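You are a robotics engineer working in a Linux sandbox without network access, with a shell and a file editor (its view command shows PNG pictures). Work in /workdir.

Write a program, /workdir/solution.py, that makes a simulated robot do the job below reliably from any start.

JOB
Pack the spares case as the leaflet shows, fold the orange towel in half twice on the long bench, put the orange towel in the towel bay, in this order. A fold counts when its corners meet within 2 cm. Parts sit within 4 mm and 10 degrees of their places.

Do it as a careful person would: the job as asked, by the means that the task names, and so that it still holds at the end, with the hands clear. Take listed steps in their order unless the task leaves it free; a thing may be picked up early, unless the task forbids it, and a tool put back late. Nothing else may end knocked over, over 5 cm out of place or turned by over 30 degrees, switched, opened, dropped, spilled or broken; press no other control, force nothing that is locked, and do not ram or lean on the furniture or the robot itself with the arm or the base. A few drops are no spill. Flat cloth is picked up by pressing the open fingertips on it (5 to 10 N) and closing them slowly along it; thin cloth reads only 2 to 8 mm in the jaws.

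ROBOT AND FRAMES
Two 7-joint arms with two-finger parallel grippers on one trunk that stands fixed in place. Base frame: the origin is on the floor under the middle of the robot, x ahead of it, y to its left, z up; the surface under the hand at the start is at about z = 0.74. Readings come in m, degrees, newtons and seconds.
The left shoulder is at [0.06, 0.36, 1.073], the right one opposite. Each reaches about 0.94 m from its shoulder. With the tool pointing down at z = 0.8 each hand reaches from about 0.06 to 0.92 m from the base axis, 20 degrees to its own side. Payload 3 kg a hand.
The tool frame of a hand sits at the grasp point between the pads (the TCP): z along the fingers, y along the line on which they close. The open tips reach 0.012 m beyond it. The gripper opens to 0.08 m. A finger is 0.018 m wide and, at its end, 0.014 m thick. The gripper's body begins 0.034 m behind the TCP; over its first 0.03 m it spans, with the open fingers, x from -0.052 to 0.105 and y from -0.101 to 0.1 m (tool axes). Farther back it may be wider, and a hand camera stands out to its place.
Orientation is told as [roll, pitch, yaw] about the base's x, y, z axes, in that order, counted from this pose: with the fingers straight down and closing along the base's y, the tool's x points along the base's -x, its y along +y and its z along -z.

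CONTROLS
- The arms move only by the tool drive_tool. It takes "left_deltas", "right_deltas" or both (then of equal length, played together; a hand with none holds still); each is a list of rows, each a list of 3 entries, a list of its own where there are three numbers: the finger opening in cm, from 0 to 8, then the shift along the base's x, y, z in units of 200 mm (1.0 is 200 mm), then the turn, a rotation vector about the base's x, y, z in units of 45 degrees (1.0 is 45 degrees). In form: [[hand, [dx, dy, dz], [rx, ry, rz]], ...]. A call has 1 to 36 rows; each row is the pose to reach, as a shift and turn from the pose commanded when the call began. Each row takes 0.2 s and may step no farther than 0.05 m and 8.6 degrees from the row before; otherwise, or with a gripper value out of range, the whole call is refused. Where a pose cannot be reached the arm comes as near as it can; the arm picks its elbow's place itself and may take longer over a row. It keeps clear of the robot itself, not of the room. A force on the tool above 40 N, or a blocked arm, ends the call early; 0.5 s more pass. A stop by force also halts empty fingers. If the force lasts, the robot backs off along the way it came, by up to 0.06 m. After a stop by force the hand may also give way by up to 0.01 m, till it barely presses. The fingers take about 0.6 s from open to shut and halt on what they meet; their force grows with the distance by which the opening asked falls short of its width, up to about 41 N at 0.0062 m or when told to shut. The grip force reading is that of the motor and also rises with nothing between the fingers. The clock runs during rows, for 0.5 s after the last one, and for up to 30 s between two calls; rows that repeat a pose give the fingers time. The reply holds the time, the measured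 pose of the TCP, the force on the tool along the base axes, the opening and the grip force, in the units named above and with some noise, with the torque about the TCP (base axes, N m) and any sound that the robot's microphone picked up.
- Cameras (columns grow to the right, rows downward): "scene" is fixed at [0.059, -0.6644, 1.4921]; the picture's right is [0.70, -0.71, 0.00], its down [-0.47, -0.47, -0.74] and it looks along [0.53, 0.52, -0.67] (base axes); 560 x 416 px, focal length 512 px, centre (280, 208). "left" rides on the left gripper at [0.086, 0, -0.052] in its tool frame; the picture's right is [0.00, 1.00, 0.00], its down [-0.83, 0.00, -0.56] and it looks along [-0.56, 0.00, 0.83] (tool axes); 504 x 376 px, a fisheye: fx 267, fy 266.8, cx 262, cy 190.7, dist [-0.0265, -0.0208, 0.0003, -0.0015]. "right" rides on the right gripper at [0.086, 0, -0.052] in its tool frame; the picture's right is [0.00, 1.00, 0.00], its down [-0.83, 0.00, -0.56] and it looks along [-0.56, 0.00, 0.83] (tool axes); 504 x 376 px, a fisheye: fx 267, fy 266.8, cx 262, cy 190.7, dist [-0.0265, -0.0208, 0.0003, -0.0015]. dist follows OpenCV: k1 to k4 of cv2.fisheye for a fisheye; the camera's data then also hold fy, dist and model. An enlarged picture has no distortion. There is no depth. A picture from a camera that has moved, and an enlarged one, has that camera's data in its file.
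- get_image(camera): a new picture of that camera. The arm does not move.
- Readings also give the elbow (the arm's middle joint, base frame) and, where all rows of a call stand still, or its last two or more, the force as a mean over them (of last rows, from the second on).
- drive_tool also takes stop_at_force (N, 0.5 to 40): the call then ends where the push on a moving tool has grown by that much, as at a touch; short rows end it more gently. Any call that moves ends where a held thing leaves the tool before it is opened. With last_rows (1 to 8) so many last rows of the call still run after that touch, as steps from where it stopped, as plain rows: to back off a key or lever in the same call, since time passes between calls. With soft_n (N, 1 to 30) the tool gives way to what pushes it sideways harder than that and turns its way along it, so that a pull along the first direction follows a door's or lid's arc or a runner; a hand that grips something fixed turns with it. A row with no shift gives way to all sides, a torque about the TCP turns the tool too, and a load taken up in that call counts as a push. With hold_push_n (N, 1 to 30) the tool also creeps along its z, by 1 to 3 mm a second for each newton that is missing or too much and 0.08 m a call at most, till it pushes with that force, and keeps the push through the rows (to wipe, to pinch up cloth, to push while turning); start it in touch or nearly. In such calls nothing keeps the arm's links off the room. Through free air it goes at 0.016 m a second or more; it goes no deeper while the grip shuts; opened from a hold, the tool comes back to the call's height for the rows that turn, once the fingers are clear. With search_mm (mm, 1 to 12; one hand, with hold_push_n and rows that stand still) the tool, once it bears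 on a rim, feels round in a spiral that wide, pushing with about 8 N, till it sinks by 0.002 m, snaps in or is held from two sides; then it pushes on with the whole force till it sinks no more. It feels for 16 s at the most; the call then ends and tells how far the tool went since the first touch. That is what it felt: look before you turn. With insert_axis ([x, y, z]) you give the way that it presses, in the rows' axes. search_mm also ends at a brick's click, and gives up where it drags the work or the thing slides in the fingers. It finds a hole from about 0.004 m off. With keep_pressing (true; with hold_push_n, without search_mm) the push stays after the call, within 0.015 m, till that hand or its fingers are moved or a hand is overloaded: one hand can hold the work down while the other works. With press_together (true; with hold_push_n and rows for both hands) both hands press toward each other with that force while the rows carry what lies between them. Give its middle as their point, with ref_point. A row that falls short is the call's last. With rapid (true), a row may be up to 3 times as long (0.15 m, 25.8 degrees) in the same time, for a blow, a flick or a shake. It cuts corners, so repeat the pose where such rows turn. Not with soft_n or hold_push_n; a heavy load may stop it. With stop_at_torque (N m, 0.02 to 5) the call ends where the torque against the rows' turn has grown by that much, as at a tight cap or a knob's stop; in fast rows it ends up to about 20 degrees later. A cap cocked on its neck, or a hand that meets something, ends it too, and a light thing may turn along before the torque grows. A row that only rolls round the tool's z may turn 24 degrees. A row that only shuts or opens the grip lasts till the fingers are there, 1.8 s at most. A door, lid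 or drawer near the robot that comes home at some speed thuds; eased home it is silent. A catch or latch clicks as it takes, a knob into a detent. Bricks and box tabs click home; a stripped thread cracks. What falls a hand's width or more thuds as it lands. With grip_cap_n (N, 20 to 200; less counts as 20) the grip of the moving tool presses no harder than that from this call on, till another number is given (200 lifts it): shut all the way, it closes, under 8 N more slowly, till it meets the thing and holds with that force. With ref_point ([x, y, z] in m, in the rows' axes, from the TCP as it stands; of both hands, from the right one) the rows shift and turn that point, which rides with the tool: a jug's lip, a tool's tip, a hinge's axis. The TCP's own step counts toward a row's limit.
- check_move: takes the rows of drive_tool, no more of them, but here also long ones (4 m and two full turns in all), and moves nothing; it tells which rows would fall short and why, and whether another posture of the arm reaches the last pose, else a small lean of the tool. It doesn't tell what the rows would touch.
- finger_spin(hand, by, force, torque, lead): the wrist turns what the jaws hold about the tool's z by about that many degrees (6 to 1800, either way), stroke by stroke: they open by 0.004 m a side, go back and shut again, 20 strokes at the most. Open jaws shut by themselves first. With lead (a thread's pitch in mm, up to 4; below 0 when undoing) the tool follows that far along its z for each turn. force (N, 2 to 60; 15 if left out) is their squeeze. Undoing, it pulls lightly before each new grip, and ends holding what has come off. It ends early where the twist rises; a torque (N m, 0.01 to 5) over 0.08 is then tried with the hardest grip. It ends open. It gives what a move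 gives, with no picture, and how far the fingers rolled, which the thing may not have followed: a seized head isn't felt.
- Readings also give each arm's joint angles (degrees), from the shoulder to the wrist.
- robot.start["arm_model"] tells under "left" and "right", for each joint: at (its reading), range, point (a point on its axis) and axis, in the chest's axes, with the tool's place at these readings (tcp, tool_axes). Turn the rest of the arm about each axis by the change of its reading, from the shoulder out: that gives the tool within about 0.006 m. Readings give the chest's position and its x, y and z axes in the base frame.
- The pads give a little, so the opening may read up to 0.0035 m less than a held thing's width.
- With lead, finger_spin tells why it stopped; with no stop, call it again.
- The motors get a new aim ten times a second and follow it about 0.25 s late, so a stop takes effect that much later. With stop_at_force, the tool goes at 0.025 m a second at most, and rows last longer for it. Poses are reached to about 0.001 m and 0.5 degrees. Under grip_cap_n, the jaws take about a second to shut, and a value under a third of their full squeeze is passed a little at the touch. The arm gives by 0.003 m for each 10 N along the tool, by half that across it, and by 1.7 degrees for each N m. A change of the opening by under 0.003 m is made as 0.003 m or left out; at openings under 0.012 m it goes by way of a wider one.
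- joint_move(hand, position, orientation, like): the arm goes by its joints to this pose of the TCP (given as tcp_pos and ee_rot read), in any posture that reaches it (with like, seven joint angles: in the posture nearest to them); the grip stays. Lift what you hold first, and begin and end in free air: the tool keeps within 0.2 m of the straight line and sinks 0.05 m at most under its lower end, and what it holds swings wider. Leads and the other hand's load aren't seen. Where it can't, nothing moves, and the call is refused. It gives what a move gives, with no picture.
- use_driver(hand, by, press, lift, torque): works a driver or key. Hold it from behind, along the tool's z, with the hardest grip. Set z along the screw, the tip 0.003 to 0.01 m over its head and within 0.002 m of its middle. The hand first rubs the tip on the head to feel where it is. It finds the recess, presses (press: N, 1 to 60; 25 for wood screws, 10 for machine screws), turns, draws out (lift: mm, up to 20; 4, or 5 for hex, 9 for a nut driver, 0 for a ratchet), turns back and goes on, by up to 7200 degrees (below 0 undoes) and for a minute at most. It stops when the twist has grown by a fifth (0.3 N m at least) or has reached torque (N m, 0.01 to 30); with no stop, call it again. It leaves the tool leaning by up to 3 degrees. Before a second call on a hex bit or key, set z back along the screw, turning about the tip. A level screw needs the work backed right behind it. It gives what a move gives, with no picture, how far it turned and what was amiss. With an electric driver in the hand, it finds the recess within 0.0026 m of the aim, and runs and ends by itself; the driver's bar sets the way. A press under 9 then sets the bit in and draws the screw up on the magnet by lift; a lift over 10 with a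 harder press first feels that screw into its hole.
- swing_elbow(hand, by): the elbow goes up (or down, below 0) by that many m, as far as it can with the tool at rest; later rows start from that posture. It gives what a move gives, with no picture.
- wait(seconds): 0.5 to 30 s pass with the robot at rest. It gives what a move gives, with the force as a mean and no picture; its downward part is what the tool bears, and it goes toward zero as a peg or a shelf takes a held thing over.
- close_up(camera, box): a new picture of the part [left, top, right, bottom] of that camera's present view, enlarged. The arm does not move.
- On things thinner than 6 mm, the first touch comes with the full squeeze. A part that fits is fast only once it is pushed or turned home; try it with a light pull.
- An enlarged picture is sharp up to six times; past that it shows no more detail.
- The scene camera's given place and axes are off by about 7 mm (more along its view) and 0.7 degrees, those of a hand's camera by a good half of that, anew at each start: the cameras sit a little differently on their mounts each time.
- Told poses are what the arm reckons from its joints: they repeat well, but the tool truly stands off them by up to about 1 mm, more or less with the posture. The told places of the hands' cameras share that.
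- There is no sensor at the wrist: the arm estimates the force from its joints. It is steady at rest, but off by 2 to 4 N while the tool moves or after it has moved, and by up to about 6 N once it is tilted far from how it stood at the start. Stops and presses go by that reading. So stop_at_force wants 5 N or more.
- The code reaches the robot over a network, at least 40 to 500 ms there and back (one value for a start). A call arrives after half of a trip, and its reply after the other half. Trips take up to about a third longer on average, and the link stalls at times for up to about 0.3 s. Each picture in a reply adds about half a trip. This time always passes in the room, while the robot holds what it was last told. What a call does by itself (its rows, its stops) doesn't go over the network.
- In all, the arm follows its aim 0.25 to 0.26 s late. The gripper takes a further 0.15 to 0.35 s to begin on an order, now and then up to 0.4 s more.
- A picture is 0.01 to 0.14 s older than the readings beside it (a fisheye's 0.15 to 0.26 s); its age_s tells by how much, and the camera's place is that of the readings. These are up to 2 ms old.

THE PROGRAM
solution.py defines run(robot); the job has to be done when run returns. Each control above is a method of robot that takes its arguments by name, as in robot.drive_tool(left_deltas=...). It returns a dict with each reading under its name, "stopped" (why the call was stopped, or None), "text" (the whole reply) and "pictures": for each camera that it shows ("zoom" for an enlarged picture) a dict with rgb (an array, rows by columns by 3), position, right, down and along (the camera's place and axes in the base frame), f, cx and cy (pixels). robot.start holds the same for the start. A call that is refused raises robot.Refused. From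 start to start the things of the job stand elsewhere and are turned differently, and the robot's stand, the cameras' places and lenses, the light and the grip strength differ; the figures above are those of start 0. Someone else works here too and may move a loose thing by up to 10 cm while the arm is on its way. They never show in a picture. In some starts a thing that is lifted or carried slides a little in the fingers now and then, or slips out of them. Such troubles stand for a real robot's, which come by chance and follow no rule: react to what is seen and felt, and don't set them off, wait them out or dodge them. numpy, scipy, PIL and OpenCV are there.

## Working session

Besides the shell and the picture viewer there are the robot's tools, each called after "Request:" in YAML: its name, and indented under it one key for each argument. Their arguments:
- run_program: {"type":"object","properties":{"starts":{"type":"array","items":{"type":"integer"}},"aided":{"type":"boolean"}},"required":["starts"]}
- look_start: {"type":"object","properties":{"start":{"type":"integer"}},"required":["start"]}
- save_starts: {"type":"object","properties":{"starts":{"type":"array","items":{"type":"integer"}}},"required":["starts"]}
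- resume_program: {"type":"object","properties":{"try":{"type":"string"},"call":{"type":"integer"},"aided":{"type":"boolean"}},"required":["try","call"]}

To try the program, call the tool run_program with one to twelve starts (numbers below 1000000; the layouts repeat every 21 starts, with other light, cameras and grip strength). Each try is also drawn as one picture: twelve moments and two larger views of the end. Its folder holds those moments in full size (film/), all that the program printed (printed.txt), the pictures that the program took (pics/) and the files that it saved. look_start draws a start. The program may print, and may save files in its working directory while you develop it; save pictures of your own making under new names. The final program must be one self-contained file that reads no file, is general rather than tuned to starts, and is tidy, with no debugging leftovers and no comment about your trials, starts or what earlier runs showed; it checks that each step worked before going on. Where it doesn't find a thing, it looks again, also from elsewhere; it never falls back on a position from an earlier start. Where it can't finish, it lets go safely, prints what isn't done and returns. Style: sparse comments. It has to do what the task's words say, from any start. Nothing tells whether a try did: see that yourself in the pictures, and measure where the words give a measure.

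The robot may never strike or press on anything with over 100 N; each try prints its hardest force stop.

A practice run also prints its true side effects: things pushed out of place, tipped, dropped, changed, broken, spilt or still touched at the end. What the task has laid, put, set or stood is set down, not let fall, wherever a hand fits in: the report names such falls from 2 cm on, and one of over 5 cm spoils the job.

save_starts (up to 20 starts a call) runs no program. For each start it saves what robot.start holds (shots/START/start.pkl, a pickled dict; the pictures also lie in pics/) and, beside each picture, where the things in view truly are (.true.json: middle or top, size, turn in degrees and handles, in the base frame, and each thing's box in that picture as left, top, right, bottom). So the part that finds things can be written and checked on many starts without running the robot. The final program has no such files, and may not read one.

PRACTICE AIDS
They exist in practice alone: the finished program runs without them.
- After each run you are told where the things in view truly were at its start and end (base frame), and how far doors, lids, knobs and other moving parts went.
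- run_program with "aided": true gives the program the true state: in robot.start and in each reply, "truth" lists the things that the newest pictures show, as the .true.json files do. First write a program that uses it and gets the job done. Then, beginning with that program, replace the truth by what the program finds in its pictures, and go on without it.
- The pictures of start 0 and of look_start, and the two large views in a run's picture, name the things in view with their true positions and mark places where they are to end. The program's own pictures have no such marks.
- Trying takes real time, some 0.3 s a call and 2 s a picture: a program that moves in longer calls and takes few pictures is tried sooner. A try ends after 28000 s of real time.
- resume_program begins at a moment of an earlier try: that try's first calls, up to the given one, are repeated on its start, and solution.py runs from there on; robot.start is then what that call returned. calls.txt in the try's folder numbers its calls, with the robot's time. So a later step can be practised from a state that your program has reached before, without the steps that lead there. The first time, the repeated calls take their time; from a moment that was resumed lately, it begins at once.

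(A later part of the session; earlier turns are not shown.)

```bash
cd /workdir && ls && wc -l src/*.py
```

```text
__pycache__
build.py
devlib.py
devtail.py
dv.py
exp_cloth.py
exp_collect.py
exp_r1.py
exp_s1.py
exp_t1.py
exp_t10.py
exp_t11.py
exp_t12.py
exp_t13.py
exp_t14.py
exp_t15.py
exp_t16.py
exp_t17.py
exp_t18.py
exp_t19.py
exp_t2.py
exp_t20.py
exp_t21.py
exp_t3.py
exp_t4.py
exp_t5.py
exp_t6.py
exp_t7.py
exp_t8.py
exp_t9.py
mont.py
pics
runs
shots
sol.py
solution.py
src
start0
tmp
  412 src/00_core.py
   87 src/10_edges.py
   40 src/12_colours.py
   57 src/15_calibrate.py
  197 src/20_shapes.py
   67 src/30_site.py
  178 src/35_survey.py
  164 src/40_finding.py
  210 src/50_planning.py
  125 src/60_cloth.py
  375 src/70_towel.py
 1912 total
```

```bash
cd /workdir && cat src/00_core.py
```

```text
"""Pack the spares case, fold the orange towel twice and lay it in the towel bay."""
import itertools

import cv2
import numpy as np
from scipy import ndimage
from scipy.optimize import least_squares, minimize
from scipy.spatial.transform import Rotation

BENCH = 0.74
UP = np.array([0.0, 0.0, 1.0])
DOWNWARD = np.diag([-1.0, 1.0, -1.0])
SIDE = {"left": 1, "right": -1}
OTHER = {"left": "right", "right": "left"}
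SHOULDER = {hand: np.array([0.06, 0.36 * side, 1.073]) for hand, side in SIDE.items()}
LENS, SIGHT = np.array([0.086, 0.0, -0.052]), np.array([-0.56, 0.0, 0.83])
TIP = 0.012
SAFE = 0.9
PLAY = 0.0045


class Trouble(Exception):
    """A step did not come off."""


# ---------------------------------------------------------------- geometry

def unit(v):
    v = np.asarray(v, float)
    return v / (np.linalg.norm(v, axis=-1, keepdims=True) + 1e-12)


def norm(v):
    return np.linalg.norm(v, axis=-1)


def wrap(degrees):
    return (degrees + 180.0) % 360.0 - 180.0


def turn(vector):
    return Rotation.from_rotvec(vector).as_matrix()


def spin(degrees):
    c, s = np.cos(np.radians(degrees)), np.sin(np.radians(degrees))
    return np.array([[c, -s, 0], [s, c, 0], [0, 0, 1.0]])


def lean(degrees):
    c, s = np.cos(np.radians(degrees)), np.sin(np.radians(degrees))
    return np.array([[c, 0, s], [0, 1.0, 0], [-s, 0, c]])


def tool(yaw, pitch=0.0):
    """Tool axes; a positive pitch raises the camera's side."""
    return spin(yaw) @ lean(pitch) @ DOWNWARD


def heading(v):
    return np.degrees(np.arctan2(v[1], v[0]))


def bearing(degrees):
    return spin(degrees)[:, 0]


def at(xy, z):
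    return np.array([xy[0], xy[1], z], float)


def angle(a, b):
    return np.degrees(np.arccos(np.clip(np.sum(unit(a) * unit(b), -1), -1, 1)))


def swing(a, b):
    """The rotation vector of the shortest turn from direction a to b."""
    axis = np.cross(a, b)
    if norm(axis) < 1e-9:
        axis = np.cross(a, [0.6, 0.8, 0.0])
    return unit(axis) * np.radians(angle(a, b))


def turn_between(Ra, Rb):
    return Rotation.from_matrix(Rb @ Ra.T).as_rotvec()


def yaw_and_tilt(R):
    tilt = swing(-UP, R[:, 2])
    return heading(-(turn(-tilt) @ R)[:, 0]), tilt


# ---------------------------------------------------------------- pictures

class View:
    """A picture with the place of its camera."""

    def __init__(self, data, mount=np.zeros(6)):
        self.data = data
        self.rgb = np.ascontiguousarray(data["rgb"])
        self.shape = self.rgb.shape[:2]
        self.focal = np.array([data["f"], data.get("fy", data["f"])], float)
        self.centre = np.array([data["cx"], data["cy"]], float) - 0.5
        self.dist = data["dist"] if data.get("model") == "fisheye" else None
        u, _, vt = np.linalg.svd(np.array([data["right"], data["down"], data["along"]], float).T)
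        self.told = np.array(data["position"], float), u @ vt
        self.hidden = np.zeros(self.shape, bool)
        self.maps = {}
        self.remount(mount)

    def remount(self, mount):
        position, axes = self.told
        self.eye = position + axes @ mount[:3]
        self.axes = axes @ turn(mount[3:])

    def project(self, points):
        c = (np.asarray(points) - self.eye) @ self.axes
        if self.dist is None:
            return self.centre + self.focal * c[..., :2] / np.maximum(c[..., 2:], 1e-3)
        r = np.hypot(c[..., 0], c[..., 1]) + 1e-12
        t = np.minimum(np.arctan2(r, c[..., 2]), 1.4)
        bent = t * (1 + sum(k * t ** (2 * i + 2) for i, k in enumerate(self.dist)))
        return self.centre + self.focal * c[..., :2] * (bent / r)[..., None]

    def on_plane(self, z):
        """For an enlarged picture: the points at a height that its pixels show."""
        u, v = np.meshgrid(np.arange(self.shape[1]), np.arange(self.shape[0]))
        rays = np.dstack([(np.dstack([u, v]) - self.centre) / self.focal, np.ones(self.shape)]) @ self.axes.T
        return self.eye + rays * (z - self.eye[2]) / np.minimum(rays[..., 2:], -0.05)

    def inside(self, pixels, border=0):
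        return ((pixels >= border) & (pixels <= np.array(self.shape[::-1]) - 1 - border)).all(-1)

    def sample(self, image, pixels):
        flat = np.float32(pixels).reshape(-1, pixels.shape[-2], 2)
        got = cv2.remap(image, flat, None, cv2.INTER_LINEAR)
        return got.reshape(pixels.shape[:-1] + image.shape[2:])

    def colour(self):
        if "colour" not in self.maps:
            self.maps["colour"] = cv2.GaussianBlur(np.float32(self.rgb), (0, 0), 0.8) / 255
        return self.maps["colour"]

    def tone(self):
        """Log ratios of red and of blue to green, and log brightness."""
        if "tone" not in self.maps:
            r, g, b = cv2.split(np.log(self.colour() + 0.02))
            self.maps["tone"] = cv2.merge([r - g, b - g, (r + g + b) / 3])
        return self.maps["tone"]

    def cover(self, *hulls):
        """The pixels within the convex hulls of sets of points."""
        mask = np.zeros(self.shape, np.uint8)
        for points in hulls:
            if ((points - self.eye) @ self.axes[:, 2]).min() > 0.005:
                cv2.fillConvexPoly(mask, cv2.convexHull(np.int32(self.project(points).clip(-9e3, 9e3))), 1)
        return mask > 0

    def sees(self, pixels, border=2):
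        return self.inside(pixels, border) & (self.sample(self.hidden.view(np.uint8), pixels) == 0)


# ---------------------------------------------------------------- the arms

def box_corners(low, high):
    return np.array(list(itertools.product(*zip(low, high))))


def hand_boxes(opening):
    """The gripper as boxes (low corner, high corner) in the tool frame; the four of the fingers come first."""
    g = opening / 2
    return np.array([
        [[-0.009, g, -0.012], [0.009, g + 0.0155, TIP]],
        [[-0.009, -g - 0.0155, -0.012], [0.009, -g, TIP]],
        [[-0.011, g + 0.004, -0.036], [0.011, g + 0.027, -0.010]],
        [[-0.011, -g - 0.027, -0.036], [0.011, -g - 0.004, -0.010]],
        [[-0.021, -0.103, -0.070], [0.021, 0.103, -0.034]],
        [[-0.032, -0.105, -0.130], [0.032, 0.105, -0.065]],
        [[-0.052, -0.018, -0.086], [-0.020, 0.018, -0.044]],
        [[0.076, -0.016, -0.087], [0.101, 0.016, -0.054]],
        [[0.076, -0.016, -0.087], [0.113, 0.016, -0.068]],
        [[0.020, -0.008, -0.102], [0.085, 0.008, -0.070]],
        [[-0.050, -0.050, -0.290], [0.050, 0.050, -0.110]],
        [[-0.066, -0.090, -0.160], [0.066, 0.090, -0.115]],
    ])


def hand_gaps(p, R, opening, points):
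    """For stacks of poses: how far each box of the hand is from the nearest of some points."""
    points = points[norm(points - p.mean(0)) < 0.32 + norm(p - p.mean(0)).max()]
    boxes = hand_boxes(opening)
    if not len(points):
        return np.ones((len(p), len(boxes)))
    local = np.float32((points - p[:, None]) @ R)
    gaps = []
    for low, high in np.float32(boxes):
        x, y, z = (np.maximum(low[k] - local[..., k], local[..., k] - high[k]) for k in range(3))
        outside = np.sqrt(np.maximum(x, 0) ** 2 + np.maximum(y, 0) ** 2 + np.maximum(z, 0) ** 2)
        gaps.append((outside + np.minimum(np.maximum(np.maximum(x, y), z), 0)).min(1))
    return np.array(gaps).T


def hide_hand(view):
    p, R = view.tool
    g = view.opening / 2
    pad = box_corners([-0.0095, g - 0.0007, -0.007], [0.0095, g + 0.0157, TIP])
    link = np.r_[box_corners([-0.01, g + 0.007, -0.007], [0.01, g + 0.017, -0.005]),
                 box_corners([-0.012, g + 0.017, -0.026], [0.012, g + 0.028, -0.021])]
    root = box_corners([-0.012, g + 0.011, -0.04], [0.012, g + 0.028, -0.021])
    body = [box_corners([-0.025, y, -0.06], [0.024, y + 0.03, -0.033]) for y in np.arange(-0.105, 0.1, 0.03)]
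    pieces = [piece * [1, side, 1] for piece in (pad, link, root) for side in (1, -1)] + body
    view.hidden = view.cover(*[piece @ R.T + p for piece in pieces])


def posture(hand, p, R):
    """Wrist, elbow and joints 5 to 7 of an arm with its elbow up, for stacks of tool poses."""
    shoulder = SHOULDER[hand]
    upper, fore = 0.3266, 0.3928
    z = R[..., 2]
    flange = p - 0.207 * z
    out = unit((flange - shoulder) * [1, 1, 0])
    offset = unit(np.cross(z, np.cross(out, UP)))
    for _ in range(8):
        wrist = flange - 0.088 * offset
        span = norm(wrist - shoulder)
        line = unit(wrist - shoulder)
        across = unit(np.cross(UP, line))
        over = np.cross(line, across)
        s = np.clip(span, 0.1, upper + fore - 1e-3)
        a = np.arccos((upper ** 2 + s ** 2 - fore ** 2) / (2 * upper * s))[..., None]
        b = np.arccos((fore ** 2 + s ** 2 - upper ** 2) / (2 * fore * s))[..., None] + 0.2116
        forearm = np.cos(b) * line - np.sin(b) * over
        offset = unit(offset + unit(forearm - np.sum(forearm * z, -1, keepdims=True) * z))
    elbow = shoulder + upper * (np.cos(a) * line + np.sin(a) * over)
    hinge = np.cross(offset, z)
    q7 = np.degrees(np.arctan2(np.sum(offset * R[..., 1], -1), -np.sum(offset * R[..., 0], -1)))
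    return wrist, elbow, span, angle(hinge, across), angle(forearm, z), wrap(SIDE[hand] * -q7 + 45) - 45


def strain(hand, p, R, nearest=0.3):
    """How awkward tool poses are for an arm: 0 is easy, 1 and more is out of reach."""
    _, _, span, q5, q6, q7 = posture(hand, p, R)
    return np.max([(span - 0.62) / 0.09, 1 + (nearest - span) / 0.1, (q5 - 45) / 70, (25 - q6) / 35, (q6 - 115) / 40,
                   (np.abs(q7 + 45) - 115) / 42, 0 * span], axis=0)


def arms_apart(left, right):
    """The room between the forearms and wrists of the two arms at their tool poses."""
    t = np.linspace(0, 1, 7)[:, None]
    links = []
    for hand, (p, R) in zip(SIDE, (left, right)):
        wrist, elbow = posture(hand, p, R)[:2]
        links.append(np.r_[elbow + t * (wrist - elbow), p - (0.14 + 0.12 * t) * R[:, 2]])
    return norm(links[0][:, None] - links[1]).min() - 0.11


def leaning(hand, p, R, degrees):
    """Tool axes with the fingers leaning away from the shoulder, which stretches the reach."""
    axis = np.cross(unit((p - SHOULDER[hand]) * [1, 1, 0]), UP)
    return turn(np.radians(degrees) * axis) @ R


def eased(hand, p, R, limit=0.7):
    """The tool's axes, leaning no more than the reach calls for."""
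    leans = np.array(sorted(range(-24, 40, 3), key=abs))
    options = leaning(hand, p, R, leans[:, None])
    load = strain(hand, np.tile(p, (len(options), 1)), options)
    return options[np.argmin(np.maximum(load, limit) + 0.003 * np.abs(leans))]


def viewpoint(hand, eye, target, yaw):
    """The easiest tool pose, turned little from a yaw, with the camera at an eye and facing a target; and its cost."""
    yaws = np.arange(0, 360, 15)
    R = np.array([turn(swing(tool(y) @ SIGHT, target - eye)) @ tool(y) for y in yaws])
    p = eye - R @ LENS
    cost = np.maximum(strain(hand, p, R), 0.5) + 0.001 * np.abs(wrap(yaws - yaw)) + 0.004 * angle(R[..., 2], -UP)
    return (p[cost.argmin()], R[cost.argmin()]), cost.min()


def route(hand, start, end, t):
    """Poses at the fractions t of the way between two, turning so that the wrist stays within its range."""
    (yaw0, tilt0), (yaw1, tilt1) = yaw_and_tilt(start[1]), yaw_and_tilt(end[1])
    middle0, middle1 = (heading(p - SHOULDER[hand]) - 45 * SIDE[hand] for p in (start[0], end[0]))
    sweep = wrap(yaw1 - middle1) - wrap(yaw0 - middle0) + wrap(middle1 - middle0)
    if abs(sweep) > 335:
        sweep = wrap(sweep)
    t = np.asarray(t)[:, None]
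    R = turn(tilt0 + t * (tilt1 - tilt0)) @ turn(np.radians(yaw0 + t * sweep) * UP) @ DOWNWARD
    return start[0] + t * (end[0] - start[0]), R


def rows_needed(hand, start, end):
    _, R = route(hand, start, end, np.linspace(0, 1, 13))
    turning = np.degrees(norm(Rotation.from_matrix(R[1:] @ R[:-1].transpose(0, 2, 1)).as_rotvec())).max() * 12
    return max(norm(end[0] - start[0]) / 0.048, turning / 8.2)


class Rig:
    """The robot's controls in terms of poses in the base frame."""

    def __init__(self, robot):
        self.robot = robot
        self.now = robot.start
        self.asked = {hand: 0.08 for hand in SIDE}
        self.mount = {hand: np.zeros(6) for hand in SIDE}
        self.lens = {}
        for hand in SIDE:
            data = robot.start["pictures"][hand]
            p, R = self.pose(hand)
            local = {key: R.T @ data[key] for key in ("right", "down", "along")}
            self.lens[hand] = View({**data, **local, "position": R.T @ (data["position"] - p)})

    def pose(self, hand):
        R = Rotation.from_euler("xyz", self.now[hand + "_ee_rot"], degrees=True).as_matrix() @ DOWNWARD
        return np.array(self.now[hand + "_tcp_pos"], float), R

    def opening(self, hand):
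        return self.now[hand + "_opening"]

    def wait(self, seconds):
        self.now = self.robot.wait(seconds=seconds)

    def drive(self, rows, **options):
        """Play rows of (position, axes, opening) for one or both hands; returns why they were stopped, if they were."""
        count = len(next(iter(rows.values())))
        for first in range(0, count, 36):
            deltas = {}
            for hand, poses in rows.items():
                p0, R0 = poses[first - 1][:2] if first else self.pose(hand)
                deltas[hand + "_deltas"] = [
                    [float(np.clip(g * 100, 0, 8)), ((p - p0) / 0.2).tolist(),
                     (np.degrees(turn_between(R0, R)) / 45).tolist()] for p, R, g in poses[first:first + 36]]
                self.asked[hand] = poses[first:first + 36][-1][2]
            self.now = self.robot.drive_tool(**deltas, **options)
            if self.now["stopped"] or "out of reach" in self.now["text"]:
                return self.now["stopped"] or "out of reach"
        return None

    def move_both(self, stops, grip=None, pace=1.0, rest=0, **options):
        """Move hands through as many stops each, in step."""
        rows = {hand: [] for hand in stops}
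        paths = [[self.pose(hand), *stops[hand]] for hand in stops]
        for legs in zip(*[list(zip(path, path[1:])) for path in paths]):
            count = int(max(rows_needed(hand, *leg) for hand, leg in zip(stops, legs)) / pace) + 1
            for hand, leg in zip(stops, legs):
                g = self.asked[hand] if grip is None else grip
                rows[hand] += [(p, R, g) for p, R in zip(*route(hand, *leg, np.arange(1, count + 1) / count))]
        return self.drive({hand: poses + poses[-1:] * rest for hand, poses in rows.items()}, **options)

    def move(self, hand, *stops, **options):
        return self.move_both({hand: stops}, **options)

    def go(self, stops, **options):
        """Like move_both, for free air: a move that is cut short is an error."""
        stopped = self.move_both(stops, **options)
        if stopped:
            raise Trouble(f"a move was cut short ({stopped})")

    def over(self, hand, height=SAFE):
        p, R = self.pose(hand)
        return at(p, max(p[2], height)), R

    def park(self, *hands):
        """Take empty hands up and out to their sides, with the elbows up."""
        homes = {hand: (np.array([0.47, 0.5 * SIDE[hand], 1.03]), tool(-25 * SIDE[hand])) for hand in hands}
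        away = [hand for hand in hands if self.miss(hand, *homes[hand]) > 0.02]
        if away and self.move_both({hand: [self.over(hand), homes[hand]] for hand in away}):
            for hand in away:
                self.move(hand, self.over(hand))
                self.move(hand, homes[hand])
        for hand in away:
            like = self.robot.start[hand + "_joint angles"]
            bent = np.abs(np.subtract(self.now[hand + "_joint angles"], like))[[0, 2, 4]].max() > 65
            if bent or self.miss(hand, *homes[hand]) > 0.02:
                try:
                    self.now = self.robot.joint_move(hand=hand, position=homes[hand][0].tolist(),
                                                     orientation=[0, 0, -25 * SIDE[hand]], like=list(like))
                except self.robot.Refused as refusal:
                    raise Trouble(f"the {hand} arm cannot be parked ({refusal})")

    def set_grip(self, hands, openings, **options):
        return self.drive({hand: [(*self.pose(hand), g) for g in openings] for hand in hands}, **options)

    def miss(self, hand, p, R):
        """How far the hand is from a pose, in m, with a degree counted as a millimetre."""
        p0, R0 = self.pose(hand)
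        return max(norm(p - p0), np.degrees(norm(turn_between(R0, R))) / 1000)

    def face(self, hand, eye, target, yaw=None):
        """Bring an empty hand's camera to an eye, or as near as the arm reaches."""
        pose, _ = viewpoint(hand, eye, target, yaw_and_tilt(self.pose(hand)[1])[0] if yaw is None else yaw)
        stopped = self.move(hand, self.over(hand), pose, grip=0.08, rest=2)
        if stopped == "out of reach":
            self.wait(0.5)
        elif stopped:
            raise Trouble(f"a move was cut short ({stopped})")

    def look(self, hand, centre=None, radius=None):
        """A picture from a hand's camera: the whole of it, or enlarged about a point."""
        p, R = self.pose(hand)
        if centre is None:
            data = self.robot.get_image(camera=hand)["pictures"][hand]
        else:
            lens = self.lens[hand]
            local = R.T @ (centre - p)
            half = int(np.clip(lens.focal[0] * np.arctan(radius / norm(local - lens.eye)), 42, 150))
            u, v = np.clip(lens.project(local), half, np.array(lens.shape[::-1]) - half).astype(int).tolist()
            data = self.robot.close_up(camera=hand, box=[u - half, v - half, u + half, v + half])["pictures"]["zoom"]
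        view = View(data, self.mount[hand])
        view.hand, view.tool, view.opening = hand, (p, R), self.opening(hand)
        hide_hand(view)
        return view
```

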